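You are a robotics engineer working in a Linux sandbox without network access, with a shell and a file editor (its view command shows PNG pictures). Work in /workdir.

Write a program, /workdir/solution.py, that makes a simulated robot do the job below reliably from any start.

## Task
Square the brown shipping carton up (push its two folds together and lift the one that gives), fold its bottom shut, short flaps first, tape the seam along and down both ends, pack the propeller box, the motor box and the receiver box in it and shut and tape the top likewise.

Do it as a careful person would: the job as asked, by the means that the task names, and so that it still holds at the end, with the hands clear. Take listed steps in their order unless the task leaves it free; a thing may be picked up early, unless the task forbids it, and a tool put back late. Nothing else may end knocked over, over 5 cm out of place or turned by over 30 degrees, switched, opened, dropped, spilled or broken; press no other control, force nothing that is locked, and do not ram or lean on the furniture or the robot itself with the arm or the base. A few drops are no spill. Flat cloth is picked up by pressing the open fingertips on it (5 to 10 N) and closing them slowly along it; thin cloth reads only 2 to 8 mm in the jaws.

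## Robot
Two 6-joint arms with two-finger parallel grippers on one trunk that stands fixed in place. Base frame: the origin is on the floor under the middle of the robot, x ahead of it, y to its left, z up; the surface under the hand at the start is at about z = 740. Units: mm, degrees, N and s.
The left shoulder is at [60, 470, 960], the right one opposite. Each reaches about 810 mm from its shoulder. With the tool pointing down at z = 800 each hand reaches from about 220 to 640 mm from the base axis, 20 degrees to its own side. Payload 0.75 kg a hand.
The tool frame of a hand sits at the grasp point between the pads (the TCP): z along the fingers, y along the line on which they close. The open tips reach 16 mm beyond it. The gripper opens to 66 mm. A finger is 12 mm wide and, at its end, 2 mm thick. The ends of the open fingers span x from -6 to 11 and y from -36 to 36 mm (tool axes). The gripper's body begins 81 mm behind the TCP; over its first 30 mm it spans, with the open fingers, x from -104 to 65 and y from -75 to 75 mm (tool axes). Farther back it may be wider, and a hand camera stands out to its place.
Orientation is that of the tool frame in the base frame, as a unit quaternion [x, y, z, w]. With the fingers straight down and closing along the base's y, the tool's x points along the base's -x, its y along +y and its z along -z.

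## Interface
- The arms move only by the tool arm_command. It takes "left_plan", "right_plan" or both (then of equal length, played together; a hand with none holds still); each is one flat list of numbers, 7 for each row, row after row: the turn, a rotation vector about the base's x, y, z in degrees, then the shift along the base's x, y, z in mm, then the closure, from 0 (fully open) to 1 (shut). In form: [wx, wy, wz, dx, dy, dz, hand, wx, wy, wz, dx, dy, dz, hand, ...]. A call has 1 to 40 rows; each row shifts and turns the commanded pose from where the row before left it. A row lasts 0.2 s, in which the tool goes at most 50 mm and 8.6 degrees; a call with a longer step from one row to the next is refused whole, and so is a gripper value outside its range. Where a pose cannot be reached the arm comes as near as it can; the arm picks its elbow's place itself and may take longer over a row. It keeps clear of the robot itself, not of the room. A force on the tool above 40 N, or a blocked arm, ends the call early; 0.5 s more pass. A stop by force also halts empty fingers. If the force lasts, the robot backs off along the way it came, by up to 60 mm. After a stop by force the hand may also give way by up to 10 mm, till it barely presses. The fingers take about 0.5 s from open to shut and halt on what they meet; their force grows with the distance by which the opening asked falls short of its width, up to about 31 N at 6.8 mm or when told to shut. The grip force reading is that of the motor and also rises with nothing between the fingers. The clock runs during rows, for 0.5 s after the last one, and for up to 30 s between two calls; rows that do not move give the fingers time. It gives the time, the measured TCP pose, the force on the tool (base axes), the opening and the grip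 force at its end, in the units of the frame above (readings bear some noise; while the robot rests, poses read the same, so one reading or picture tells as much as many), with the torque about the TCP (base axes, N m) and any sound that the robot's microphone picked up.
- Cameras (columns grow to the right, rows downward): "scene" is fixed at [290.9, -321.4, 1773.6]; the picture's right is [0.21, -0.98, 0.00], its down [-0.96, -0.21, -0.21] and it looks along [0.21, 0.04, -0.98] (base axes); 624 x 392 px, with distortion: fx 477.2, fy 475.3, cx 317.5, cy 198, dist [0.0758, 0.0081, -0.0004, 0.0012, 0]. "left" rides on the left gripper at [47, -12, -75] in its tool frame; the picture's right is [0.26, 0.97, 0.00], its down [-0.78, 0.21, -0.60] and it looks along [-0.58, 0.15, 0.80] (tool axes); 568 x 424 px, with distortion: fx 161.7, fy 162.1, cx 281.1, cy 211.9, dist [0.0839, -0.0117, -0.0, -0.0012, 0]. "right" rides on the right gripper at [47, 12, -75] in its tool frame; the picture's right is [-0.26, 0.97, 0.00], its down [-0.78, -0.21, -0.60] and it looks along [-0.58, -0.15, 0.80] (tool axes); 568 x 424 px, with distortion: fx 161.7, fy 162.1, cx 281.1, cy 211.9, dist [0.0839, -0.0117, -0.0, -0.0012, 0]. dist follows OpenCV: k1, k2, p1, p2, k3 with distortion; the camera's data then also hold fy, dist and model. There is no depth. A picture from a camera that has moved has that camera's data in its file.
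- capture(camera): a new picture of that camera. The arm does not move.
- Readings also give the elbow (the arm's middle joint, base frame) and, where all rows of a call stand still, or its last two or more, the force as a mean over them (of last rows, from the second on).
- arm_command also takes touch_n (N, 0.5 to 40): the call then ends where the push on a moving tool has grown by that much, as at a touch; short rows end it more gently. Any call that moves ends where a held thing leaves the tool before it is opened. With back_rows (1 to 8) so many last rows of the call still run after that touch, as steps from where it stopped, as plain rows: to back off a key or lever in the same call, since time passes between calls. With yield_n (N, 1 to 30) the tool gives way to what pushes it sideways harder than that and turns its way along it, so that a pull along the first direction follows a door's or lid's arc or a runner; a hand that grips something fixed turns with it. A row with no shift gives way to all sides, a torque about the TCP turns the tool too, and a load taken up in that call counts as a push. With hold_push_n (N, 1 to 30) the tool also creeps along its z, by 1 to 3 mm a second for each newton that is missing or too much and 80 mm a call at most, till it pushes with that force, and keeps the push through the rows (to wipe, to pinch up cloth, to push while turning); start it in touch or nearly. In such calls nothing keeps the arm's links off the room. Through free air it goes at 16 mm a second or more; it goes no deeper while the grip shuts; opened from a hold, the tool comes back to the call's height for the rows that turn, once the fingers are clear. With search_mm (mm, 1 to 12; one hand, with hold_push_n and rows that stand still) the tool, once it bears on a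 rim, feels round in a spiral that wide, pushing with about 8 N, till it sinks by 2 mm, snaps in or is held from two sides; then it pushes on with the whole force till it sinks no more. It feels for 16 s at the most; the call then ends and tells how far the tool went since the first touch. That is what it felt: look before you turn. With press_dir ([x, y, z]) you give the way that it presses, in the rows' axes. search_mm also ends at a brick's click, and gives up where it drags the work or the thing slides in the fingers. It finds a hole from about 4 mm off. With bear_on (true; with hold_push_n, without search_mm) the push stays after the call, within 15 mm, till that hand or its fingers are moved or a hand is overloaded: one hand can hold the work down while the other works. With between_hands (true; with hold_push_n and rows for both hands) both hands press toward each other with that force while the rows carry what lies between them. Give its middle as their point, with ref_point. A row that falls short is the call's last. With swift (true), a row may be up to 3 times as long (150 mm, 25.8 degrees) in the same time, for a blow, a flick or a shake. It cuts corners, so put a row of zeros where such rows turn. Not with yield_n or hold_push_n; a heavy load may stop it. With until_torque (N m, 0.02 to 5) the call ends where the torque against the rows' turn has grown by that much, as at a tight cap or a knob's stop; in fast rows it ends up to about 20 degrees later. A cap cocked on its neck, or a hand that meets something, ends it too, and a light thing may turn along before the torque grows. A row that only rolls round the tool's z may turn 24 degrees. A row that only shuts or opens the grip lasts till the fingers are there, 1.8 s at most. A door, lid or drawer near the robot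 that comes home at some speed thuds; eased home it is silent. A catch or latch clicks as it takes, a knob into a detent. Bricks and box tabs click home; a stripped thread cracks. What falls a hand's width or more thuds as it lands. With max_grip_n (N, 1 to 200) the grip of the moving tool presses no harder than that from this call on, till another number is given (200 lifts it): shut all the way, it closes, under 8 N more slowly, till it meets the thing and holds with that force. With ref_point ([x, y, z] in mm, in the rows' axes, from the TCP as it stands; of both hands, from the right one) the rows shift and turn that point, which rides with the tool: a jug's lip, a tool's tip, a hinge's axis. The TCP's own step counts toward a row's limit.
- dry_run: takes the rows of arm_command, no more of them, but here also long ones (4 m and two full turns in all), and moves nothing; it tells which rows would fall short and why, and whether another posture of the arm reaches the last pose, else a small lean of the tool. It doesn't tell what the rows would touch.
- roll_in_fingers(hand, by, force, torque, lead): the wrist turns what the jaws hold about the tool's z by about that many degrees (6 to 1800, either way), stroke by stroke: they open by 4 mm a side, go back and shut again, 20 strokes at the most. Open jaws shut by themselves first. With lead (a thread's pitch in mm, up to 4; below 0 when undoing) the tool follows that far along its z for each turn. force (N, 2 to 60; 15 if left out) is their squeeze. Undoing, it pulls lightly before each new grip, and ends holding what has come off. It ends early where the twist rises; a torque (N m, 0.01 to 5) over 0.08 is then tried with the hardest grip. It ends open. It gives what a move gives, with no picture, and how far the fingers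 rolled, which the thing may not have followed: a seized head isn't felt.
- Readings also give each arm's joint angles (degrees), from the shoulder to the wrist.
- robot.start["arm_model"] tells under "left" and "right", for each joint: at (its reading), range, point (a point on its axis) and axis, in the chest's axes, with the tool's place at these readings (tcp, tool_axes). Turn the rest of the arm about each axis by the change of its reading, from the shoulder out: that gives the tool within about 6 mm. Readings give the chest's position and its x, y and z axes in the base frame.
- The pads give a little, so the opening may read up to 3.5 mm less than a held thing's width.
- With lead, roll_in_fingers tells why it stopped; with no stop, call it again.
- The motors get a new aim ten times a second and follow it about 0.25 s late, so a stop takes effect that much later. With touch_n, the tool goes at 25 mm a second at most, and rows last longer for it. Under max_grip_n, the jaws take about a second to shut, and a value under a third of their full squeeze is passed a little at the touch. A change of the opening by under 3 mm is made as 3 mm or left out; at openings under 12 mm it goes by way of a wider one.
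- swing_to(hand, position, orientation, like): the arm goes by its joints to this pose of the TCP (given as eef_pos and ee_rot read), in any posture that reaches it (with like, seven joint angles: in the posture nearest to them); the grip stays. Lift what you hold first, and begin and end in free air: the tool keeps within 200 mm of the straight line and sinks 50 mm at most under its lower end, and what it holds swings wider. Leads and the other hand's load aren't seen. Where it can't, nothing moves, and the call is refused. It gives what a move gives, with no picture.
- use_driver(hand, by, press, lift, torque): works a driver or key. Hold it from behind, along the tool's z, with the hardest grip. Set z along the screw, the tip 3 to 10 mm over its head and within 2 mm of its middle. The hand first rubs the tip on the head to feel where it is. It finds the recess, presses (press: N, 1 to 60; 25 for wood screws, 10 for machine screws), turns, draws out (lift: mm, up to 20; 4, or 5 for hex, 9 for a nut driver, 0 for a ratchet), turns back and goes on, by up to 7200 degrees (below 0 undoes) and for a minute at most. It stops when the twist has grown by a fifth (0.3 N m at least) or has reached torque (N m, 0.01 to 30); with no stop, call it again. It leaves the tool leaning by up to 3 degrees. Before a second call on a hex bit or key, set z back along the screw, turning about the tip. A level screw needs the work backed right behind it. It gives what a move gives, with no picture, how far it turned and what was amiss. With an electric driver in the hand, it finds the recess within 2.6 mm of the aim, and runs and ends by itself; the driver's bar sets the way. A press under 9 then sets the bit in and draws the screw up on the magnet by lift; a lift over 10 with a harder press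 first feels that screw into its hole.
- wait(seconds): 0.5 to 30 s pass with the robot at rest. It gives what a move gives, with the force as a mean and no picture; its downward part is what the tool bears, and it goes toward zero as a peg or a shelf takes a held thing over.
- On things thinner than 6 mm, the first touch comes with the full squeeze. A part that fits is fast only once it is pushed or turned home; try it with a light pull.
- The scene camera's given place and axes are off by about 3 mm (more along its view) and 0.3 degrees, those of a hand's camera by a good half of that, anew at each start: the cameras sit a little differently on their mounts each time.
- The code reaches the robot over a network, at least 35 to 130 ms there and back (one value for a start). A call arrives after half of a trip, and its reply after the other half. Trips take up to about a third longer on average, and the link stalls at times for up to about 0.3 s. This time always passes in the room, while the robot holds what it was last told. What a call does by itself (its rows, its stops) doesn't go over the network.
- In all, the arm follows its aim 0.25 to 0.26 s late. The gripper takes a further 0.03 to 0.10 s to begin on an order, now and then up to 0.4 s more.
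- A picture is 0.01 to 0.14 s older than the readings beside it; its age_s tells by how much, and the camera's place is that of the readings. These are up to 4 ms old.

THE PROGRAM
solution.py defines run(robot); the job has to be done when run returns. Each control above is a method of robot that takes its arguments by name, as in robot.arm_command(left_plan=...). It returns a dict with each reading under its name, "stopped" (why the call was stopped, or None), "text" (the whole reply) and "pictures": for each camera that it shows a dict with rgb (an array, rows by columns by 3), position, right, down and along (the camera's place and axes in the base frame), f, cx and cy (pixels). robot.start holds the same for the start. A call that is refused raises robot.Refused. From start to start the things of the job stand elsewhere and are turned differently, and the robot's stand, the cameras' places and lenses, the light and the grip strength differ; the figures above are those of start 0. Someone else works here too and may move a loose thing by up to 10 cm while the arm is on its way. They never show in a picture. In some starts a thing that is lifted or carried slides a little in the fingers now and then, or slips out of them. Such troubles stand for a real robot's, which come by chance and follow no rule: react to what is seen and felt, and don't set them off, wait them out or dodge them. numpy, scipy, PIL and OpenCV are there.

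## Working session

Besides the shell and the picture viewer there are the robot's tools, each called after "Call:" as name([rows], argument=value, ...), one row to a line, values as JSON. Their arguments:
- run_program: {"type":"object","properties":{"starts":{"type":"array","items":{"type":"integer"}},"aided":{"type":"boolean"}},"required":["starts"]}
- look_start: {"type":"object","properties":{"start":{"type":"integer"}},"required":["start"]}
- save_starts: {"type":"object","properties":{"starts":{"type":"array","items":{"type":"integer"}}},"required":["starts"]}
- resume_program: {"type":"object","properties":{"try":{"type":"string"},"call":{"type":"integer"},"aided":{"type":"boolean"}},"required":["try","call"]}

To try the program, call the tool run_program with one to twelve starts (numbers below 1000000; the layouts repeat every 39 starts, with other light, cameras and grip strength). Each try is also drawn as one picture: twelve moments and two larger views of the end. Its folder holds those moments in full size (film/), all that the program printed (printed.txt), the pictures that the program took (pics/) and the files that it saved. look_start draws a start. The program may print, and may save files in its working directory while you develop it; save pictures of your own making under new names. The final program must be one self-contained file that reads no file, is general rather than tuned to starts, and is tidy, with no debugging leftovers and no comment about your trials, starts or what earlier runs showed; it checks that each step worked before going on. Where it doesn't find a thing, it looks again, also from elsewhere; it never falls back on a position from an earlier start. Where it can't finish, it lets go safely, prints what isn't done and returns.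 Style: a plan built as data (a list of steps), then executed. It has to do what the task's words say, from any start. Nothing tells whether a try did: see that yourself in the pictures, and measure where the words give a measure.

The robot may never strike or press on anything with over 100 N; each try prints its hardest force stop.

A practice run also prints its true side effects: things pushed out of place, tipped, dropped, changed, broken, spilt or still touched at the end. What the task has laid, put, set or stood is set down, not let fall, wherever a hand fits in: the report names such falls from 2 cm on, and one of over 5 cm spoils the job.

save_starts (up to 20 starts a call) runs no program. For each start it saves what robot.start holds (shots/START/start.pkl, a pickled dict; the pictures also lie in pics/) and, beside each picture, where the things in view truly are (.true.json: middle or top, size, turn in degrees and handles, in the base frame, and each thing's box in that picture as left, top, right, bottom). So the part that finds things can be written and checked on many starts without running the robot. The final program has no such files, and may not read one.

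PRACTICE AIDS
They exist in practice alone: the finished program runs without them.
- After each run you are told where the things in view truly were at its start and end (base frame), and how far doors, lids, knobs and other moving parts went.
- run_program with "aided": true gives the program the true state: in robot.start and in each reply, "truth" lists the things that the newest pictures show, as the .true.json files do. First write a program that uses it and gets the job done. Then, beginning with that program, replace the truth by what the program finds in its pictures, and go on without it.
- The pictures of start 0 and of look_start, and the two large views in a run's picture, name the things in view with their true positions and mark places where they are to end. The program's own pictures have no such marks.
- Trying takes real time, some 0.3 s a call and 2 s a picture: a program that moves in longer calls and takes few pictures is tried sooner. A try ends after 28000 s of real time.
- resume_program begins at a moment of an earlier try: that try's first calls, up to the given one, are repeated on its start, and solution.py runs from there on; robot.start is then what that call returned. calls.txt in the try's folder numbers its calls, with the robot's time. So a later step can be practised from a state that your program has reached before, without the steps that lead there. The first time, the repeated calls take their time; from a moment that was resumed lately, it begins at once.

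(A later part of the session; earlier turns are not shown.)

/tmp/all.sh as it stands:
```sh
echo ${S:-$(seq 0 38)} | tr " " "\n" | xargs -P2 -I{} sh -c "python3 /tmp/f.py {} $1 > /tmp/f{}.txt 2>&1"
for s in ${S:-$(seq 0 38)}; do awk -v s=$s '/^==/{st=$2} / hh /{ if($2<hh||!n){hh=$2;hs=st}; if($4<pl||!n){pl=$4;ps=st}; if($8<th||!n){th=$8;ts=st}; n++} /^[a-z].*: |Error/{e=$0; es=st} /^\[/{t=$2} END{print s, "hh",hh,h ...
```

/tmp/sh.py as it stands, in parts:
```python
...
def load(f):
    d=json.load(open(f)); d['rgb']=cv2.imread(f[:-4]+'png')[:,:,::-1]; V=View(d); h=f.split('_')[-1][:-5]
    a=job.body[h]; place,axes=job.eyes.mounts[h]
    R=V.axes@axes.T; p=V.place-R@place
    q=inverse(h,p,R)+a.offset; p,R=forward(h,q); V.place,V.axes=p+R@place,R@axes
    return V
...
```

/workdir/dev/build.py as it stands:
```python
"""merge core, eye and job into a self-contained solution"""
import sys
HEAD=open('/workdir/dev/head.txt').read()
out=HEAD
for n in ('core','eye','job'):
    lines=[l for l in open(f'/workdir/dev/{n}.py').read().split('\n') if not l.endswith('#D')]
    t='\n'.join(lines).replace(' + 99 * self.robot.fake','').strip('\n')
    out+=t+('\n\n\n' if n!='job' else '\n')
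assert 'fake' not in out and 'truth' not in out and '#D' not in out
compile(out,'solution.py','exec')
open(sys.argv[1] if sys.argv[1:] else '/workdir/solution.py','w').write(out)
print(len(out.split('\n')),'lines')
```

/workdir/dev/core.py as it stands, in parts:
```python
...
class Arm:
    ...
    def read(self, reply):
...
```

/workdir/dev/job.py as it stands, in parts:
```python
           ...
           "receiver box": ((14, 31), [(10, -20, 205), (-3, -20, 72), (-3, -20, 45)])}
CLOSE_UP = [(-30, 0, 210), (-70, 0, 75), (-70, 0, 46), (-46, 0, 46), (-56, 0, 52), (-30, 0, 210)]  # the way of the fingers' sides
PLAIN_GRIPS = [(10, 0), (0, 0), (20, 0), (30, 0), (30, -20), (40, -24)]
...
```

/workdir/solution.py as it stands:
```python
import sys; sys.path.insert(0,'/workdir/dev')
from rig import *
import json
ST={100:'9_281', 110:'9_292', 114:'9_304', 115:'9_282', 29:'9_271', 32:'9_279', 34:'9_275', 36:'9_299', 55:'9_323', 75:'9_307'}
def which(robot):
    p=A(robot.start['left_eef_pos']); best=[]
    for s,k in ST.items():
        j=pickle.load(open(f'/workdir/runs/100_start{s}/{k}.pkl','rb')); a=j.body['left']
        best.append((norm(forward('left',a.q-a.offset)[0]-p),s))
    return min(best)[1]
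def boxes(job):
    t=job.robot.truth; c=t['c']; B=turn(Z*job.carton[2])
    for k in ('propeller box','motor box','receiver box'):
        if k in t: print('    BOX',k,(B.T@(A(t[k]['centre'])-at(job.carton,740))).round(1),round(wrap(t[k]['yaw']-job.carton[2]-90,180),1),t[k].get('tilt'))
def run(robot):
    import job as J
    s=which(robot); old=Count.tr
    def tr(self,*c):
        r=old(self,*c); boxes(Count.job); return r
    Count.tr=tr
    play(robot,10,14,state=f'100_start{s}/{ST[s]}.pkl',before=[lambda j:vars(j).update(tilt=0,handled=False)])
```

Call:
resume_program(try="100_start29", call=271, aided=true)

```text
start 29: the program ran to its end; ended at 738 s after 102 calls; force stops 0; side effects: none; picture: runs/111_start29/film.png
truly, at the start (base frame, mm): brown shipping carton middle [435.0, -155.0, 742.0], turned -90.0 degrees; propeller box middle [376.0, 180.0, 757.0], turned 4.0 degrees; brown shipping carton inside top [390.0, -155.0, 828.0], turned -90.0 degrees; motor box middle [456.0, 53.0, 760.0], turned 74.0 degrees; receiver box middle [642.0, 71.0, 755.0], turned -21.0 degrees; brown shipping carton back bottom flap middle [341.0, -325.0, 752.0], turned to 0.0 degrees (shut 90.0, open 0.0); brown shipping carton back wall middle [435.0, -325.0, 752.0], turned to 178.0 degrees (shut 90.0, open 0.0); brown shipping carton right bottom flap middle [345.0, -360.0, 745.0], turned to -0.0 degrees (shut 90.0, open 0.0); brown shipping carton right wall middle [435.0, -360.0, 745.0], turned to 2.0 degrees (shut 90.0, open 0.0); brown shipping carton front bottom flap middle [341.0, -155.0, 742.0], turned to 0.0 degrees (shut 90.0, open 0.0); brown shipping carton left bottom flap middle [345.0, -120.0, 749.0], turned to 0.0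 degrees (shut 90.0, open 0.0); brown shipping carton back top flap middle [529.0, -325.0, 752.0], turned to 0.0 degrees (shut 90.0, open 0.0); brown shipping carton left wall middle [435.0, -120.0, 749.0], turned to 2.0 degrees (shut 90.0, open 0.0); brown shipping carton right top flap middle [525.0, -360.0, 745.0], turned to -0.0 degrees (shut 90.0, open 0.0); brown shipping carton front top flap middle [529.0, -155.0, 742.0], turned to 0.0 degrees (shut 90.0, open 0.0); brown shipping carton left top flap middle [525.0, -120.0, 749.0], turned to 0.0 degrees (shut 90.0, open 0.0)
truly, at the end (base frame, mm): brown shipping carton middle [291.0, 84.0, 792.0], turned 46.0 degrees; receiver box middle [339.0, 45.0, 799.0], turned -43.0 degrees; brown shipping carton front top flap middle [275.0, 100.0, 880.0], turned to -32.0 degrees (shut 90.0, open 0.0)
truly, parts that move: brown shipping carton back bottom flap turns from 90 (shut) to 0 (open) degrees: 0 at the start, 0 to 90 on the way, 90 at the end; brown shipping carton back wall turns from 90 (shut) to 0 (open) degrees: 178 at the start, 92.2 to 178 on the way, 92.2 at the end; brown shipping carton right bottom flap turns from 90 (shut) to 0 (open) degrees: -0 at the start, -0 to 90 on the way, 89.9 at the end; brown shipping carton right wall turns from 90 (shut) to 0 (open) degrees: 2 at the start, 2 to 87.8 on the way, 87.8 at the end; brown shipping carton front bottom flap turns from 90 (shut) to 0 (open) degrees: 0 at the start, 0 to 90.3 on the way, 90.2 at the end; brown shipping carton left bottom flap turns from 90 (shut) to 0 (open) degrees: 0 at the start, 0 to 90 on the way, 90 at the end; brown shipping carton back top flap turns from 90 (shut) to 0 (open) degrees: 0 at the start, -30.6 to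 0 on the way, -29.6 at the end; brown shipping carton left wall turns from 90 (shut) to 0 (open) degrees: 2 at the start, 2 to 87.8 on the way, 87.8 at the end
```

```bash
cd /workdir; grep -v "^    truth\|cand" runs/111_start29/log.txt | cut -c1-150 | head -120
```

```text
#### 10 pack the propeller box
== slide packing
== pack propeller box
[272 550s]  L p[264 293 837] e[1 1 0] r[0 0 0] F[-4 2 2] w66
   box propeller box [306.4 290.4  -0.1] [[307.0, 288.0, 757.0], 180.0]
[274 552s]  L p[260 290 796] e[-1 0 -1] r[0 0 0] F[2 -1 3] w66
[275 553s]  L p[258 292 764] e[-2 1 -3] r[0 0 0] F[-4 4 4] w66
[276 554s]  L p[262 289 767] e[1 -1 0] r[0 0 0] F[0 -1 -7] w43
[277 556s]  L p[260 293 837] e[0 3 0] r[0 0 0] F[-1 1 -6] w43
[278 561s]  L p[361 -39 965] e[-6 1 -7] r[1 0 0] F[-9 12 -3] w43
[279 562s]  L p[370 -39 971] e[4 2 -1] r[0 0 0] F[-6 7 -2] w43
[280 563s]  L p[369 -40 970] e[2 0 -2] r[0 0 0] F[10 -13 2] w43
    glimpse [ 0.  -0.1  0.  -0. ] 0.88 0.98
[282 566s]  L p[352 -46 831] e[0 -3 4] r[0 0 0] F[2 -3 3] w43
[283 567s]  L p[351 -44 827] e[0 -1 0] r[0 0 0] F[1 -4 2] w43
[284 570s]  L p[352 -43 775] e[0 0 1] r[0 0 0] F[2 -2 2] w43
[285 571s]  L p[352 -42 774] e[0 1 0] r[0 0 0] F[-1 2 4] w55
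[286 572s]  L p[352 -42 840] e[0 1 -4] r[0 0 0] F[0 0 -5] w55
[287 574s]  L p[369 -38 967] e[2 2 -5] r[1 0 0] F[1 -2 -5] w55
    BOX propeller box [26.8  1.1 24. ] -0.6 6
    BOX receiver box [-229.9 -288.5   15. ] -88.6 0
== packed propeller box
[289 579s]  L p[240 441 1057] e[0 1 7] r[0 -1 0] F[4 -2 2] w55
   carton [ 379.9    5.3 -181.5   92.5  -27.1   -1.6  -30.     0. ] 0.76
    inside 0.0 0.0
[292 583s]  L p[336 39 988] e[-4 -1 -12] r[1 1 0] F[-12 15 -6] w66
    inside 0.67 0.97
#### 11 pack the motor box
== slide packing
== pack motor box
[294 590s]  L p[423 294 835] e[0 2 -7] r[1 1 1] F[11 -5 -3] w66
[295 591s]  L p[423 292 841] e[0 -1 -1] r[0 0 0] F[11 -5 -3] w66
   box motor box [441.5 289.2  -0.5] [[440.0, 288.0, 760.0], 180.0]
[297 592s]  L p[422 290 804] e[1 0 2] r[0 0 0] F[2 -1 4] w66
[298 593s]  L p[422 290 803] e[0 0 1] r[0 0 0] F[-4 2 3] w66
[299 594s]  L p[421 289 773] e[0 -1 1] r[0 0 0] F[3 -2 3] w66
[300 596s]  L p[422 289 772] e[0 -1 0] r[0 0 0] F[-4 1 2] w47
[301 598s]  L p[419 290 840] e[-2 0 -2] r[0 1 0] F[0 -1 -7] w47
[302 602s]  L p[366 -5 975] e[-6 -1 -2] r[0 1 -1] F[-10 13 -6] w47
[303 603s]  L p[375 -3 978] e[3 2 1] r[0 0 0] F[3 -5 0] w47
    glimpse [ 0.   0.   0.1 -0. ] 0.83 0.98
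[305 606s]  L p[416 -2 833] e[1 3 -4] r[1 1 0] F[-10 11 2] w47
[306 607s]  L p[413 -3 828] e[-2 3 -9] r[1 0 0] F[13 -15 -4] w47
[307 608s]  L p[414 -5 836] e[-1 1 -1] r[1 0 0] F[1 -1 -7] w47
[308 611s]  L p[414 -8 785] e[0 -2 6] r[-1 0 0] F[2 -3 2] w47
[309 613s]  L p[415 -8 785] e[0 -2 6] r[-1 0 0] F[-3 4 0] w58
[310 614s]  L p[414 -5 850] e[0 0 1] r[0 0 0] F[-1 -1 -6] w58
[311 616s]  L p[372 -3 980] e[0 1 3] r[0 0 0] F[0 0 -5] w58
    BOX motor box [-29.   -5.4  27. ] 0.5 8
    BOX receiver box [-229.8 -288.6   15. ] -88.5 0
== packed motor box
[313 621s]  L p[237 443 1060] e[-3 3 10] r[0 -2 0] F[4 -2 3] w58
   carton [ 379.5    5.4 -181.4   92.4  -26.2   -1.6  -30.1   -0.1] 0.76
    inside 0.0 0.0
[316 625s]  L p[331 34 989] e[-9 -6 -11] r[1 0 0] F[-12 15 -6] w66
    inside 0.21 1.0
#### 12 push the two boxes together
== close_up
[318 627s]  L p[415 6 944] e[-1 1 -15] r[1 1 1] F[9 -17 0] w44
[319 629s]  L p[416 5 957] e[0 0 -2] r[0 0 0] F[8 -16 1] w44
    glimpse [-0.  -0.2 -0.   0. ] 0.78 0.99
[321 632s]  L p[457 4 828] e[1 1 5] r[0 0 0] F[-8 12 3] w44
[322 632s]  L p[457 4 826] e[1 0 2] r[0 0 0] F[-7 11 2] w44
[323 633s]  L p[456 4 824] e[0 0 1] r[0 0 0] F[-7 13 1] w44
[324 637s]  L p[437 8 791] e[5 4 -3] r[1 0 0] F[10 -14 -3] w44
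[325 640s]  L p[415 7 954] e[-1 2 -4] r[1 1 0] F[1 -1 -5] w44
    BOX propeller box [32.5 -0.8 24. ] -0.6 4
    BOX motor box [-16.4  -6.   26. ] -0.6 5
    BOX receiver box [-230.5 -288.3   15. ] -88.6 0
#### 13 pack the receiver box
== slide packing
== pack receiver box
[327 644s]  L p[654 299 834] e[1 5 2] r[0 0 0] F[-16 5 1] w66
[328 644s]  L p[653 293 833] e[1 -1 1] r[0 0 -1] F[-12 4 2] w66
   box receiver box [621.9 289.   -0.5] [[617.0, 288.0, 755.0], 0.0]
[330 646s]  L p[652 289 791] e[-1 1 -1] r[0 0 0] F[3 -1 2] w66
[331 647s]  L p[653 289 763] e[0 0 1] r[0 0 0] F[-18 6 8] w65
[332 649s]  L p[654 288 763] e[1 -1 1] r[0 0 -1] F[15 -4 0] w53
[333 650s]  L p[649 288 820] e[-3 -1 -12] r[0 1 0] F[1 0 -6] w53
[334 655s]  L p[363 -6 960] e[-6 0 -7] r[1 1 0] F[1 -2 -2] w53
[335 656s]  L p[372 -5 960] e[2 0 -7] r[0 0 0] F[6 -10 -1] w53
[336 657s]  L p[369 -5 963] e[0 1 -4] r[1 0 0] F[6 -7 -4] w53
    glimpse [-0.1 -0.2 -0.1 -0. ] 0.82 0.98
[338 660s]  L p[385 -9 841] e[3 -4 7] r[-1 -1 0] F[1 -2 3] w53
[339 661s]  L p[383 -6 835] e[1 0 1] r[0 0 0] F[-1 0 2] w53
[340 663s]  L p[383 -5 808] e[1 1 1] r[0 0 0] F[1 -1 4] w53
[341 664s]  L p[383 -5 808] e[0 0 1] r[0 0 0] F[-1 3 5] w65
[342 666s]  L p[382 -6 872] e[0 -1 -5] r[1 0 0] F[1 0 -6] w65
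[343 667s]  L p[371 -5 963] e[2 0 -4] r[1 0 0] F[1 0 -5] w65
    BOX receiver box [ -0.  -21.6  59. ] 1.4 5
== packed receiver box
[345 672s]  L p[239 444 1060] e[-1 4 10] r[0 -2 0] F[4 -1 3] w65
   carton [ 379.4    5.3 -181.5   92.4  -25.8   -1.6  -30.3    0.3] 0.76
    inside 0.24 0.6
#### 14 fold the top's short flaps
== slide short flaps
    slide ('right', 1, 0, 15, 0) 15.833796684835875
[348 678s]  R p[378 -136 932] e[-1 2 -5] r[0 1 0] F[-5 -5 1] w66
    glimpse [-0.1 -0.4 -0.2  0.2] 0.93 0.86
[350 680s]  R p[378 -117 901] e[-2 0 -3] r[0 0 0] F[-6 -5 2] w66
[351 681s]  R p[379 -116 902] e[0 1 -1] r[0 0 0] F[2 1 -7] w66
[352 682s]  R p[379 -118 902] e[-1 0 -1] r[0 0 0] F[8 7 0] w2
[353 685s]  R p[450 -51 903] e[3 -4 -1] r[0 0 0] F[-10 -8 0] w2
[354 687s]  R p[448 -49 902] e[1 -1 -1] r[0 -1 0] F[1 0 3] w46
[355 688s]  R p[462 -65 930] e[0 -4 -8] r[-1 0 0] F[2 0 -4] w46
[356 696s]  R p[56 -650 1053] e[-2 2 3] r[-1 0 0] F[0 -5 3] w46
   carton [ 354.8   31.1 -132.1   90.2  -30.2   -1.6  -31.1   -0.5] 0.61
== fold_short
[358 700s]  L p[452 137 941] e[-9 -6 -12] r[1 1 0] F[-12 7 -3] w65
[359 702s]  L p[461 142 949] e[1 -1 -4] r[0 0 0] F[-2 -1 -4] w65
[360 709s]  R p[254 -81 952] e[-4 0 -4] r[0 0 0] F[-4 -7 -1] w66
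    glimpse [ 1.8 -1.6  0.2  1.1] 0.84 0.92
[362 710s]  L p[462 143 916] e[2 -1 0] r[0 0 0] F[2 -1 4] w65 R p[257 -81 917] e[-1 0 -2] r[0 0 0] F[0 2 4] w66
[363 712s]  L p[450 132 914] e[0 0 -5] r[0 1 0] F[15 -8 -2] w65 R p[267 -70 921] e[-1 0 -1] r[0 0 0] F[-4 -8 -1] w66
[364 713s]  L p[442 125 914] e[4 6 -6] r[1 0 1] F[15 -6 0] w65 R p[277 -56 919] e[-4 0 -4] r[-1 0 1] F[-7 -10 0] w66
[365 714s]  L p[432 114 908] e[6 9 -7] r[1 0 1] F[16 -4 1] w65 R p[289 -43 912] e[-4 -1 -5] r[-1 0 1] F[-7 -11 1] w66
[366 715s]  L p[422 102 898] e[7 9 -5] r[1 0 1] F[5 3 5] w65 R p[300 -31 900] e[-3 -1 -6] r[-1 0 0] F[-7 -12 3] w66
[367 716s]  L p[413 91 879] e[7 8 -3] r[0 0 1] F[2 3 7] w65 R p[309 -21 880] e[-3 -1 -5] r[0 0 0] F[-6 -10 4] w66
[368 724s]  L p[421 101 805] e[0 0 0] r[0 0 1] F[-2 -4 5] w65 R p[295 -37 801] e[-2 0 -4] r[0 0 1] F[-2 -5 1] w66
    BOX propeller box [32.5 -1.4 24. ] -1.9 6
```

```bash
cd /workdir; sed -i 's/(-70, 0, 46), (-46, 0, 46), (-56, 0, 52)/(-72, 0, 46), (-51, 0, 46), (-60, 0, 52)/; s/(-70, 0, 75)/(-72, 0, 75)/' dev/job.py; grep -n "^CLOSE_UP" dev/job.py; grep -v "cand" runs/111_start29/log.txt | cut -c1-150 | tail -12
```

```text
246:CLOSE_UP = [(-30, 0, 210), (-72, 0, 75), (-72, 0, 46), (-51, 0, 46), (-60, 0, 52), (-30, 0, 210)]  # the way of the fingers' sides
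[367 716s]  L p[413 91 879] e[7 8 -3] r[0 0 1] F[2 3 7] w65 R p[309 -21 880] e[-3 -1 -5] r[0 0 0] F[-6 -10 4] w66
[368 724s]  L p[421 101 805] e[0 0 0] r[0 0 1] F[-2 -4 5] w65 R p[295 -37 801] e[-2 0 -4] r[0 0 1] F[-2 -5 1] w66
    truth [291.0, 84.0, 792.0] 46.0 90 BTF=-30 fTF=-32 LTF=159 RTF=158 BW=92 LW=88
    BOX propeller box [32.5 -1.4 24. ] -1.9 6
    BOX motor box [-16.6  -5.3  26. ] -1.9 5
    BOX receiver box [  0.3 -21.   59. ] -0.9 5
[370 727s]  L p[403 81 932] e[-1 1 -5] r[1 1 0] F[1 0 -5] w65 R p[314 -18 936] e[-1 0 -4] r[0 0 0] F[0 0 -6] w66
== short_flaps_down
[371 730s]  L p[240 440 1053] e[0 0 3] r[0 -1 0] F[4 -2 2] w65
[372 738s]  R p[55 -652 1053] e[-3 0 3] r[-1 0 0] F[0 -5 4] w66
   carton [ 354.8   31.6 -134.3   90.5  -30.7   90.   -30.6   89.6] 0.66
ALL DONE
```

Call:
resume_program(try="100_start100", call=281, aided=true)

```text
start 100: the program ran to its end; ended at 773 s after 94 calls; force stops 0; side effects: none; picture: runs/112_start100/film.png
truly, at the start (base frame, mm): brown shipping carton middle [336.0, -79.0, 742.0], turned -102.0 degrees; propeller box middle [423.0, 168.0, 757.0], turned 67.0 degrees; brown shipping carton inside top [292.0, -70.0, 828.0], turned -102.0 degrees; motor box middle [226.0, 160.0, 760.0], turned -127.0 degrees; receiver box middle [558.0, 172.0, 755.0], turned -63.0 degrees; red tape gun middle [475.0, -531.0, 769.0], turned -15.0 degrees; brown shipping carton right top flap middle [383.0, -298.0, 745.0], turned to -0.0 degrees (shut 90.0, open 0.0); brown shipping carton back top flap middle [394.0, -264.0, 752.0], turned to 0.0 degrees (shut 90.0, open 0.0); brown shipping carton right wall middle [295.0, -280.0, 745.0], turned to 2.0 degrees (shut 90.0, open 0.0); brown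 shipping carton back wall middle [302.0, -245.0, 752.0], turned to 178.0 degrees (shut 90.0, open 0.0); brown shipping carton left bottom flap middle [255.0, -27.0, 749.0], turned to 0.0 degrees (shut 90.0, open 0.0); brown shipping carton left wall middle [343.0, -45.0, 749.0], turned to 2.0 degrees (shut 90.0, open 0.0); brown shipping carton front bottom flap middle [244.0, -60.0, 742.0], turned to 0.0 degrees (shut 90.0, open 0.0); brown shipping carton back bottom flap middle [210.0, -227.0, 752.0], turned to 0.0 degrees (shut 90.0, open 0.0); brown shipping carton left top flap middle [431.0, -63.0, 749.0], turned to 0.0 degrees (shut 90.0, open 0.0); leaflet middle [606.0, -152.0, 873.0], turned -87.0 degrees
truly, at the end (base frame, mm): brown shipping carton middle [299.0, 74.0, 792.0], turned 45.0 degrees; receiver box middle [351.0, 32.0, 799.0], turned -44.0 degrees; brown shipping carton front top flap middle [284.0, 90.0, 880.0], turned to -30.3 degrees (shut 90.0, open 0.0)
truly, parts that move: brown shipping carton right top flap turns from 90 (shut) to 0 (open) degrees: -0 at the start, -0 to 158.7 on the way, 93.4 at the end; brown shipping carton back top flap turns from 90 (shut) to 0 (open) degrees: 0 at the start, -63.9 to 2.7 on the way, -31 at the end; brown shipping carton right wall turns from 90 (shut) to 0 (open) degrees: 2 at the start, 2 to 134.7 on the way, 87.8 at the end; brown shipping carton back wall turns from 90 (shut) to 0 (open) degrees: 178 at the start, 45.3 to 178 on the way, 92.2 at the end; brown shipping carton left bottom flap turns from 90 (shut) to 0 (open) degrees: 0 at the start, -0.4 to 157.4 on the way, 89.9 at the end; brown shipping carton left wall turns from 90 (shut) to 0 (open) degrees: 2 at the start,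 2 to 134.7 on the way, 87.8 at the end; brown shipping carton front bottom flap turns from 90 (shut) to 0 (open) degrees: 0 at the start, -7.9 to 90.3 on the way, 90.2 at the end; brown shipping carton back bottom flap turns from 90 (shut) to 0 (open) degrees: 0 at the start, -66 to 90.4 on the way, 90 at the end
```

Call:
resume_program(try="100_start110", call=292, aided=true)

```text
start 110: the program ran to its end; ended at 731 s after 96 calls; force stops 0; side effects: none; picture: runs/113_start110/film.png
truly, at the start (base frame, mm): brown shipping carton middle [529.0, -212.0, 742.0], turned -93.0 degrees; propeller box middle [370.0, -14.0, 757.0], turned 135.0 degrees; brown shipping carton inside top [485.0, -209.0, 828.0], turned -93.0 degrees; motor box middle [412.0, 165.0, 760.0], turned -30.0 degrees; receiver box middle [543.0, 161.0, 755.0], turned -66.0 degrees; brown shipping carton front bottom flap middle [436.0, -207.0, 742.0], turned to 0.0 degrees (shut 90.0, open 0.0); brown shipping carton left bottom flap middle [442.0, -172.0, 749.0], turned to 0.0 degrees (shut 90.0, open 0.0); brown shipping carton back bottom flap middle [426.0, -376.0, 752.0], turned to 0.0 degrees (shut 90.0, open 0.0); brown shipping carton left wall middle [531.0, -177.0, 749.0], turned to 2.0 degrees (shut 90.0, open 0.0); brown shipping carton back wall middle [520.0, -381.0, 752.0], turned to 178.0 degrees (shut 90.0, open 0.0); brown shipping carton left top flap middle [621.0, -182.0, 749.0], turned to 0.0 degrees (shut 90.0, open 0.0); brown shipping carton front top flap middle [623.0, -217.0, 742.0], turned to 0.0 degrees (shut 90.0, open 0.0); brown shipping carton back top flap middle [614.0, -387.0, 752.0], turned to 0.0 degrees (shut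 90.0, open 0.0); leaflet middle [783.0, -282.0, 873.0], turned -96.0 degrees; red tape gun middle [509.0, -604.0, 769.0], turned 6.0 degrees
truly, at the end (base frame, mm): brown shipping carton middle [298.0, 89.0, 792.0], turned 45.0 degrees; propeller box middle [347.0, 6.0, 764.0], turned 135.0 degrees; brown shipping carton inside top [360.0, 28.0, 748.0], turned 45.0 degrees; receiver box middle [351.0, 45.0, 799.0], turned 135.0 degrees; red tape gun middle [513.0, -604.0, 769.0], turned 7.0 degrees
truly, parts that move: brown shipping carton front bottom flap turns from 90 (shut) to 0 (open) degrees: 0 at the start, -7.3 to 90.4 on the way, 90.1 at the end; brown shipping carton left bottom flap turns from 90 (shut) to 0 (open) degrees: 0 at the start, -1 to 159 on the way, 89.8 at the end; brown shipping carton back bottom flap turns from 90 (shut) to 0 (open) degrees: 0 at the start, -60 to 90.3 on the way, 90 at the end; brown shipping carton left wall turns from 90 (shut) to 0 (open) degrees: 2 at the start, 2 to 135 on the way, 87.8 at the end; brown shipping carton back wall turns from 90 (shut) to 0 (open) degrees: 178 at the start, 45 to 178 on the way, 92.2 at the end; brown shipping carton left top flap turns from 90 (shut) to 0 (open) degrees: 0 at the start, -1.4 to 160 on the way, 94.4 at the end; brown shipping carton front top flap turns from 90 (shut) to 0 (open) degrees: 0 at the start, -62 to 1.5 on the way, -30.2 at the end; brown shipping carton back top flap turns from 90 (shut) to 0 (open) degrees: 0 at the start, -62.2 to 3.4 on the way, -30.3 at the end
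```

Call:
resume_program(try="100_start114", call=304, aided=true)

```text
start 114: the program ran to its end; ended at 740 s after 105 calls; force stops 0; side effects: none; picture: runs/114_start114/film.png
truly, at the start (base frame, mm): propeller box middle [655.0, 156.0, 757.0], turned -73.0 degrees; brown shipping carton inside top [454.0, -172.0, 828.0], turned -95.0 degrees; motor box middle [520.0, 51.0, 760.0], turned 27.0 degrees; receiver box middle [526.0, 171.0, 755.0], turned 171.0 degrees; brown shipping carton left bottom flap middle [412.0, -133.0, 749.0], turned to 0.0 degrees (shut 90.0, open 0.0); brown shipping carton front bottom flap middle [405.0, -167.0, 742.0], turned to 0.0 degrees (shut 90.0, open 0.0); brown shipping carton left wall middle [501.0, -141.0, 749.0], turned to 2.0 degrees (shut 90.0, open 0.0); brown shipping carton back bottom flap middle [389.0, -336.0, 752.0], turned to 0.0 degrees (shut 90.0, open 0.0); brown shipping carton right bottom flap middle [390.0, -372.0, 745.0], turned to -0.0 degrees (shut 90.0, open 0.0); brown shipping carton back wall middle [482.0, -345.0, 752.0], turned to 178.0 degrees (shut 90.0, open 0.0); brown shipping carton left top flap middle [591.0, -149.0, 749.0], turned to 0.0 degrees (shut 90.0, open 0.0); brown shipping carton front top flap middle [592.0, -185.0, 742.0], turned to 0.0 degrees (shut 90.0, open 0.0); brown shipping carton right wall middle [479.0, -380.0, 745.0], turned to 2.0 degrees (shut 90.0, open 0.0); brown shipping carton back top flap middle [576.0, -354.0, 752.0], turned to 0.0 degrees (shut 90.0, open 0.0)
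truly, at the end (base frame, mm): brown shipping carton middle [301.0, 116.0, 792.0], turned 46.0 degrees; motor box middle [375.0, 85.0, 766.0], turned -42.0 degrees; receiver box middle [351.0, 77.0, 799.0], turned -43.0 degrees; brown shipping carton front top flap middle [285.0, 131.0, 880.0], turned to -31.3 degrees (shut 90.0, open 0.0); brown shipping carton right top flap middle [422.0, 114.0, 837.0], turned to 93.1 degrees (shut 90.0, open 0.0)
truly, parts that move: brown shipping carton left bottom flap turns from 90 (shut) to 0 (open) degrees: 0 at the start, -1.1 to 158.4 on the way, 89.9 at the end; brown shipping carton front bottom flap turns from 90 (shut) to 0 (open) degrees: 0 at the start, -6.9 to 90.4 on the way, 90.1 at the end; brown shipping carton left wall turns from 90 (shut) to 0 (open) degrees: 2 at the start, 2 to 135 on the way, 87.8 at the end; brown shipping carton back bottom flap turns from 90 (shut) to 0 (open) degrees: 0 at the start, -57.1 to 90.4 on the way, 90 at the end; brown shipping carton right bottom flap turns from 90 (shut) to 0 (open) degrees: -0 at the start, -0 to 161.1 on the way, 89.9 at the end; brown shipping carton back wall turns from 90 (shut) to 0 (open) degrees: 178 at the start, 45 to 178 on the way, 92.2 at the end; brown shipping carton left top flap turns from 90 (shut) to 0 (open) degrees: 0 at the start, -1.3 to 162.6 on the way, 95.8 at the end; brown shipping carton front top flap turns from 90 (shut) to 0 (open) degrees: 0 at the start, -64.4 to 1.7 on the way, -31.3 at the end
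```

Call:
resume_program(try="100_start55", call=323, aided=true)

```text
start 55: the program ran to its end; ended at 732 s after 91 calls; force stops 0; side effects: none; picture: runs/115_start55/film.png
truly, at the start (base frame, mm): propeller box middle [420.0, 71.0, 757.0], turned 91.0 degrees; brown shipping carton inside top [401.0, -143.0, 828.0], turned -95.0 degrees; motor box middle [560.0, 254.0, 760.0], turned 120.0 degrees; receiver box middle [617.0, 50.0, 755.0], turned 80.0 degrees; brown shipping carton left bottom flap middle [359.0, -104.0, 749.0], turned to 0.0 degrees (shut 90.0, open 0.0); brown shipping carton front bottom flap middle [352.0, -139.0, 742.0], turned to 0.0 degrees (shut 90.0, open 0.0); brown shipping carton left wall middle [448.0, -112.0, 749.0], turned to 2.0 degrees (shut 90.0, open 0.0); brown shipping carton back bottom flap middle [338.0, -308.0, 752.0], turned to 0.0 degrees (shut 90.0, open 0.0); brown shipping carton back wall middle [431.0, -316.0, 752.0], turned to 178.0 degrees (shut 90.0, open 0.0); brown shipping carton left top flap middle [538.0, -120.0, 749.0], turned to 0.0 degrees (shut 90.0, open 0.0); brown shipping carton front top flap middle [539.0, -155.0, 742.0], turned to 0.0 degrees (shut 90.0, open 0.0); brown shipping carton back top flap middle [525.0, -324.0, 752.0], turned to 0.0 degrees (shut 90.0, open 0.0)
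truly, at the end (base frame, mm): brown shipping carton middle [317.0, 109.0, 792.0], turned 44.0 degrees; propeller box middle [358.0, 32.0, 764.0], turned -45.0 degrees; motor box middle [389.0, 74.0, 766.0], turned 134.0 degrees; receiver box middle [366.0, 67.0, 799.0], turned 134.0 degrees; brown shipping carton front top flap middle [301.0, 126.0, 880.0], turned to -31.3 degrees (shut 90.0, open 0.0); red tape gun middle [520.0, -569.0, 769.0], turned 16.0 degrees; brown shipping carton right top flap middle [437.0, 103.0, 837.0], turned to 93.1 degrees (shut 90.0, open 0.0)
truly, parts that move: brown shipping carton left bottom flap turns from 90 (shut) to 0 (open) degrees: 0 at the start, 0 to 91.4 on the way, 89.8 at the end; brown shipping carton front bottom flap turns from 90 (shut) to 0 (open) degrees: 0 at the start, 0 to 90.3 on the way, 90.1 at the end; brown shipping carton left wall turns from 90 (shut) to 0 (open) degrees: 2 at the start, 2 to 87.9 on the way, 87.8 at the end; brown shipping carton back bottom flap turns from 90 (shut) to 0 (open) degrees: 0 at the start, 0 to 90.1 on the way, 90 at the end; brown shipping carton back wall turns from 90 (shut) to 0 (open) degrees: 178 at the start, 92.1 to 178 on the way, 92.2 at the end; brown shipping carton left top flap turns from 90 (shut) to 0 (open) degrees: 0 at the start, -0.9 to 161.7 on the way, 95.2 at the end; brown shipping carton front top flap turns from 90 (shut) to 0 (open) degrees: 0 at the start, -64.4 to 1.2 on the way, -31.3 at the end; brown shipping carton back top flap turns from 90 (shut) to 0 (open) degrees: 0 at the start, -64.4 to 0.4 on the way, -31.2 at the end
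```

```bash
cd /workdir; for d in runs/11[2-5]_*; do echo "== $d"; awk '/^== (pack |close_up|fold_short|packed)/{print} /BOX/{ if($0!~/-[12][0-9][0-9]\./) print} /inside|FAILED|ALL DONE|CRASH/{print} /^[a-z].*: /{print}' $d/log.txt | tr -s ' ' | tr '\n' ';' | sed 's/ box//g; s/BOX//g'; echo; awk '/== close_up/{f=1} /#### 13/{f=0} f&&/^\[/' $d/log.txt | tail -3; done
```

```text
== runs/112_start100
== pack propeller;  propeller [21.1 12.3 24. ] -0.7 6;== packed propeller; inside 0.0 0.0; inside 0.57 0.96;== pack motor;  motor [-38.5 -0. 27. ] 0.2 0;== packed motor; inside 0.0 0.0; inside 0.97 1.0;== close_up;  propeller [24.7 10.4 24. ] 0.2 7;  motor [-30.1 -0.7 26. ] 0.2 7;== pack receiver;  receiver [ -6.9 -10.3 59. ] 0.2 7;== packed receiver; inside 0.19 0.36;== fold_short;  propeller [28.8 10. 24. ] -1.4 7;  motor [-26. -0.7 26. ] -1.4 6;  receiver [ -2.9 -10.5 59. ] -0.4 6;ALL DONE;
[328 670s]  L p[466 -5 823] e[-1 -1 -1] r[-1 0 0] F[0 -1 2] w44
[329 674s]  L p[450 -1 791] e[4 2 -3] r[0 0 0] F[10 -16 -4] w44
[330 677s]  L p[425 -3 952] e[1 -1 -7] r[0 1 0] F[1 0 -5] w44
== runs/113_start110
== pack propeller;  propeller [21.2 5.9 24. ] 0.1 6;== packed propeller; inside 0.59 0.99;== pack motor;  propeller [25.3 5.8 24. ] -0.9 7;  motor [-34. -13.2 27. ] 0.1 8;== packed motor; inside 0.6 1.0;== close_up;  propeller [25.1 6.1 24. ] -0.9 7;  motor [-26.3 -14.2 26. ] 0.1 6;== pack receiver;  propeller [25.1 6.1 24. ] -0.9 7;  motor [-26.3 -14.2 26. ] 0.1 6;  receiver [ -6.3 -18.5 59. ] -0.9 6;== packed receiver; inside 0.6 1.0;== fold_short;  propeller [25.2 8.6 24. ] -1.7 7;  motor [-25.6 -10.4 26. ] -0.7 6;  receiver [ -5.9 -15.2 59. ] -1.7 6;ALL DONE;
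[340 637s]  L p[461 2 824] e[2 -1 0] r[0 0 0] F[6 -9 0] w44
[341 640s]  L p[441 7 788] e[3 4 -6] r[0 0 1] F[9 -15 -4] w44
[342 643s]  L p[418 2 950] e[2 0 -9] r[1 0 0] F[1 -1 -5] w44
== runs/114_start114
== pack propeller;  propeller [37.3 -7.9 24. ] -0.1 7;== packed propeller; inside 0.67 0.99;== pack motor;  propeller [40.4 -8. 24. ] 0.8 8;  motor [-20.8 -14.7 27. ] 0.8 8;== packed motor; inside 0.9 1.0;== close_up;  propeller [40.3 -7.9 24. ] 0.7 8;  motor [-15.8 -14.7 26. ] 0.7 6;== pack receiver;  propeller [40.3 -7.9 24. ] 0.7 8;  motor [-15.8 -14.7 26. ] 0.7 6;  receiver [ 7.9 -26.2 59. ] -0.3 6;== packed receiver; inside 0.86 1.0;== fold_short;  propeller [ 33.2 -15. 24. ] 0.1 8;  motor [-22.3 -20.7 26. ] 0.1 6;  receiver [ -0.3 -33.1 59. ] -0.9 6;ALL DONE;
[355 640s]  L p[483 3 820] e[0 0 -4] r[0 0 0] F[10 -16 -4] w44
[356 643s]  L p[465 3 793] e[3 1 -1] r[0 0 0] F[9 -14 -4] w44
[357 646s]  L p[441 2 957] e[-1 0 -2] r[0 0 0] F[1 -3 -5] w44
== runs/115_start55
== pack propeller;  propeller [30.1 3.5 24. ] -0.3 7;  receiver [ -15.4 -362.1 15. ] 89.7 0;== packed propeller; inside 0.89 0.99;== pack motor;  propeller [33.2 2.5 24. ] 0.7 7;  motor [-28.7 -5.2 27. ] -0.3 8;  receiver [ -15.4 -362.1 15. ] 89.7 0;== packed motor; inside 0.65 1.0;== close_up;  propeller [32.6 2.1 24. ] 0.6 7;  motor [-20.3 -5.4 26. ] -0.4 6;  receiver [ -16.8 -362.4 15. ] 89.6 0;== pack receiver;  propeller [32.6 2.1 24. ] 0.6 7;  motor [-20.3 -5.4 26. ] -0.4 6;  receiver [ 0.8 -17.2 59. ] -0.4 6;== packed receiver; inside 0.0 1.0;== fold_short;  propeller [31. -3.7 24. ] -1.6 7;  motor [-20.9 -10.1 26. ] -2.6 6;  receiver [ 0. -21.9 59. ] -2.6 6;ALL DONE;
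[369 652s]  L p[482 2 823] e[0 1 -1] r[0 0 0] F[-10 15 1] w44
[370 656s]  L p[465 4 790] e[4 2 -4] r[1 0 0] F[11 -16 -5] w44
[371 658s]  L p[439 1 951] e[-1 0 -7] r[1 0 0] F[1 0 -6] w44
```

```bash
cd /workdir; sed -i 's/(-72, 0, 46), (-51, 0, 46), (-60, 0, 52)/(-72, 0, 46), (-48, 0, 46), (-58, 0, 52)/' dev/job.py; cp dev/job.py dev/job_116.py; python3 dev/build.py; cat > dev/unused.py <<'E'
import ast,sys,re,collections
src=open('/workdir/solution.py').read(); t=ast.parse(src)
words=collections.Counter(re.findall(r'[A-Za-z_]\w*',src))
defs=set()
for n in ast.walk(t):
    if isinstance(n,(ast.FunctionDef,ast.ClassDef)): defs.add(n.name)
    if isinstance(n,ast.alias): defs.add(n.asname or n.name)
    if isinstance(n,ast.Attribute) and isinstance(n.ctx,ast.Store): defs.add(n.attr)
for n in t.body:
    if isinstance(n,ast.Assign):
        for m in ast.walk(n):
            if isinstance(m,ast.Name) and isinstance(m.ctx,ast.Store): defs.add(m.id)
print('once:',[d for d in defs if words[d]<2])
for f in ast.walk(t):
    if isinstance(f,ast.FunctionDef):
        st={m.id for m in ast.walk(f) if isinstance(m,ast.Name) and isinstance(m.ctx,ast.Store)}|{a.arg for a in f.args.args}
        ld={m.id for m in ast.walk(f) if isinstance(m,ast.Name) and isinstance(m.ctx,ast.Load)}
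        u=st-ld-{'_','self'}
        if u: print(f.name,u)
at_st={n.attr for n in ast.walk(t) if isinstance(n,ast.Attribute) and isinstance(n.ctx,ast.Store)}
at_ld={n.attr for n in ast.walk(t) if isinstance(n,ast.Attribute) and isinstance(n.ctx,ast.Load)}
print('attr unused',at_st-at_ld); print('long',[(i+1,len(l)) for i,l in enumerate(src.split('\n')) if len(l)>140]); print([l for l in src.split('\n') if 'print' in l])
E
python3 dev/unused.py; time NOISE=2 NEAR=8 sh /tmp/all.sh | awk '{print}' | awk 'NF>11 || $3<5 || $6<3' 
```

```text
2137 lines
once: ['run', '__getitem__']
attr unused {'force'}
long [(854, 149), (883, 144), (1120, 145), (1642, 145), (1647, 142)]
['    """What counts as a box\'s surface: its hue, or print and glare that are brighter than the table\'s grey."""', '            print(f"{stage.title}: it did not work")', '            print(f"{stage.title}: {trouble}")', '            print("Not done:", "; ".join(left.title for left in PLAN[index:]))', '        print("Done:", stage.title)']
9 hh 11 pull_open plat -3 return_gun leaf 95 tape 757s]  
14 hh 11 pull_open plat -30 return_gun leaf 55 tape 770s]  
real	5m10.690s
user	9m54.860s
sys	0m8.209s
```

```bash
cd /workdir; for s in 9 14; do echo "--- $s"; awk '/^== take_gun/{f=1} /^== tape/{f=0} /^== return_gun/{f=1} /^== sealed/{f=0} f' /tmp/f$s.txt | cut -c1-120 | head -26; python3 -c "
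import sys; sys.path.insert(0,'dev'); import lay; print(lay.load($s).get('red tape gun'))" | cut -c1-150; done
```

```text
--- 9
== take_gun
        hh 294 plat 39 tab 114 thing 325 r[-39  -6 152  71  27  67] q6>27
[135 251s]  R p[325 -575 852] e[0 0 0] r[0 0 0] F[0 0 0] w66
        hh 404 plat 39 tab 114 thing 325 r[-39  -6 152  71  27  67] q6>27
[136 251s]  R p[325 -575 852] e[0 0 0] r[0 0 0] F[0 0 0] w66
        hh 400 plat 1 tab 24 thing 325 r[-35  20 150 122  29  15] q6>25
[137 254s]  R p[345 -572 762] e[0 0 0] r[0 0 0] F[0 0 0] w66
        hh 403 plat 3 tab 24 thing 325 r[-35  20 150 122  29  15] q6>29
[138 255s]  R p[345 -572 762] e[0 0 0] r[0 0 0] F[0 0 0] w23
        hh 397 plat 7 tab 36 thing 325 r[-33 -15 142  81  34  73] q6>24
[139 261s]  R p[407 -563 970] e[4 -1 8] r[0 -1 0] F[0 0 0] w23
      ro [-377  355   63] slip [0 0 0 0 0 0] 1.00
== return_gun
        hh 205 plat 135 tab 230 thing 217 r[-11 -17 137  70  41  69] q6>41
        hh 382 plat 100 tab 195 thing 185 r[-33 -14 142  81  34  73] q6>34
[206 332s]  R p[404 -560 961] e[0 1 -1] r[1 0 0] F[0 0 0] w23
        hh 468 plat 1 tab 23 thing 332 r[-35  20 150 122  29  15] q6>24
[207 338s]  R p[342 -568 761] e[-3 4 -1] r[1 0 1] F[0 0 0] w23
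        hh 501 plat -2 tab 19 thing 332 r[-35  21 151 121  29  15] q6>29
[208 339s]  R p[339 -567 758] e[-6 5 -4] r[1 1 1] F[0 0 0] w53
        hh 490 plat -3 tab 32 thing 332 r[-39  -5 152  70  27  67] q6>25
[209 341s]  R p[320 -571 846] e[-5 4 -6] r[0 1 1] F[0 0 0] w53
== take_gun
        hh 312 plat 39 tab 88 thing 277 r[-39  -6 152  71  27  67] q6>27
[338 633s]  R p[325 -575 852] e[0 0 0] r[0 0 0] F[0 0 0] w66
        hh 419 plat 39 tab 88 thing 277 r[-39  -6 152  71  27  67] q6>27
{'name': 'red tape gun', 'centre': [404.0, -546.0, 769.0], 'size': [307.0, 125.0, 58.0], 'yaw': 10.0, 'tilt': 0, 'foot_top_z': [740.0, 798.0], 'handle
--- 14
== take_gun
        hh 306 plat 39 tab 114 thing 306 r[-64   2 142  57  41  60] q6>41
[135 265s]  R p[282 -672 852] e[0 0 0] r[0 0 0] F[0 0 0] w66
        hh 505 plat 39 tab 114 thing 306 r[-64   2 142  57  41  60] q6>41
[136 266s]  R p[282 -672 852] e[0 0 0] r[0 0 0] F[0 0 0] w66
        hh 501 plat -27 tab 24 thing 306 r[-59  23 141  86  33  29] q6>32
[137 268s]  R p[302 -668 762] e[0 0 0] r[0 0 0] F[0 0 0] w66
        hh 502 plat -27 tab 24 thing 306 r[-59  23 141  86  33  29] q6>32
[138 269s]  R p[302 -668 762] e[0 0 0] r[0 0 0] F[0 0 0] w23
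        hh 498 plat -22 tab 35 thing 306 r[-57  -7 135  72  52  66] q6>33
[139 275s]  R p[364 -660 970] e[3 -2 8] r[0 -1 -1] F[0 0 0] w23
      ro [-370  462   63] slip [0 0 0 0 0 0] 1.00
== return_gun
        hh 212 plat 127 tab 222 thing 164 r[-45 -10 132  60  55  63] q6>55
        hh 533 plat 100 tab 195 thing 228 r[-57  -7 135  71  53  66] q6>52
[206 346s]  R p[362 -656 961] e[1 2 -1] r[1 0 0] F[0 0 0] w23
        hh 570 plat -28 tab 23 thing 999 r[-59  23 142  86  33  29] q6>33
[207 351s]  R p[301 -664 761] e[-1 4 -1] r[1 0 1] F[0 0 0] w23
        hh 600 plat -30 tab 19 thing 999 r[-59  23 142  86  33  29] q6>32
[208 353s]  R p[298 -662 758] e[-4 7 -4] r[1 1 1] F[0 0 0] w53
        hh 593 plat -27 tab 32 thing 999 r[-64   3 142  56  41  60] q6>33
[209 355s]  R p[279 -667 846] e[-4 5 -6] r[1 1 1] F[0 0 0] w53
== take_gun
        hh 334 plat 39 tab 88 thing 262 r[-64   2 142  57  41  60] q6>41
[338 646s]  R p[282 -672 852] e[0 0 0] r[0 0 0] F[0 0 0] w66
        hh 518 plat 39 tab 88 thing 262 r[-64   2 142  57  41  60] q6>41
{'name': 'red tape gun', 'centre': [354.0, -646.0, 769.0], 'size': [307.0, 125.0, 58.0], 'yaw': 10.0, 'tilt': 0, 'foot_top_z': [740.0, 798.0], 'handle
```

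```bash
cd /workdir; ls -d runs/*start14 runs/*start53 runs/*start9 runs/*start48 2>/dev/null; for d in $(ls -d runs/*start14 runs/*start53 | tail -2); do echo $d; awk '/^== take_gun/{f=1} /^== tape/{f=0} /^== return_gun/{f=1} /^== sealed/{f=0} f' $d/log.txt | grep "^\[" | cut -c1-110 | head -10; done
```

```text
runs/069_start9
runs/070_start14
runs/071_start14
runs/072_start14
runs/073_start14
runs/074_start14
runs/075_start14
runs/076_start14
runs/076_start9
runs/077_start9
runs/078_start9
runs/079_start9
runs/080_start9
runs/081_start14
runs/081_start9
runs/090_start48
runs/090_start53
runs/081_start14
[163 307s]  R p[281 -676 851] e[1 2 -1] r[0 0 0] F[-1 -1 4] w66
[165 308s]  R p[280 -677 851] e[0 1 -1] r[0 0 0] F[-2 7 0] w66
[166 310s]  R p[300 -678 762] e[1 -3 0] r[0 0 0] F[-3 4 4] w66
[167 311s]  R p[300 -675 761] e[1 0 -1] r[0 0 0] F[2 -5 -6] w66
[168 313s]  R p[300 -675 762] e[1 0 0] r[0 0 0] F[3 -6 -1] w22
[169 318s]  R p[358 -663 964] e[0 0 2] r[0 0 0] F[1 -1 -10] w22
[226 388s]  R p[358 -666 966] e[0 -3 4] r[-1 -1 0] F[0 -2 0] w22
[227 394s]  R p[299 -679 765] e[0 -5 3] r[-1 0 0] F[-5 5 4] w22
[228 396s]  R p[297 -677 762] e[-2 -2 0] r[-1 0 1] F[0 -1 2] w53
[229 398s]  R p[279 -680 852] e[0 -1 0] r[-1 0 0] F[1 1 -6] w53
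runs/090_start53
[164 308s]  R p[281 -676 850] e[2 2 -2] r[0 0 0] F[0 -1 4] w66
[166 309s]  R p[281 -680 852] e[1 -1 0] r[0 0 0] F[0 4 -4] w66
[167 311s]  R p[300 -678 761] e[1 -3 -1] r[0 0 0] F[-3 4 4] w66
[168 312s]  R p[300 -675 761] e[1 0 -1] r[0 0 0] F[2 -5 -7] w66
[169 314s]  R p[298 -673 762] e[-1 2 0] r[0 0 0] F[2 -6 -2] w22
[170 319s]  R p[359 -665 963] e[1 -1 1] r[0 0 0] F[0 0 -11] w22
[228 394s]  R p[359 -660 965] e[1 3 3] r[-1 0 0] F[-1 -1 0] w22
[229 400s]  R p[301 -675 766] e[2 -1 4] r[-1 0 1] F[-3 4 4] w22
[230 401s]  R p[298 -672 762] e[-1 2 0] r[0 0 1] F[1 -2 2] w53
[231 403s]  R p[280 -676 852] e[1 2 0] r[-1 0 1] F[1 1 -6] w53
```

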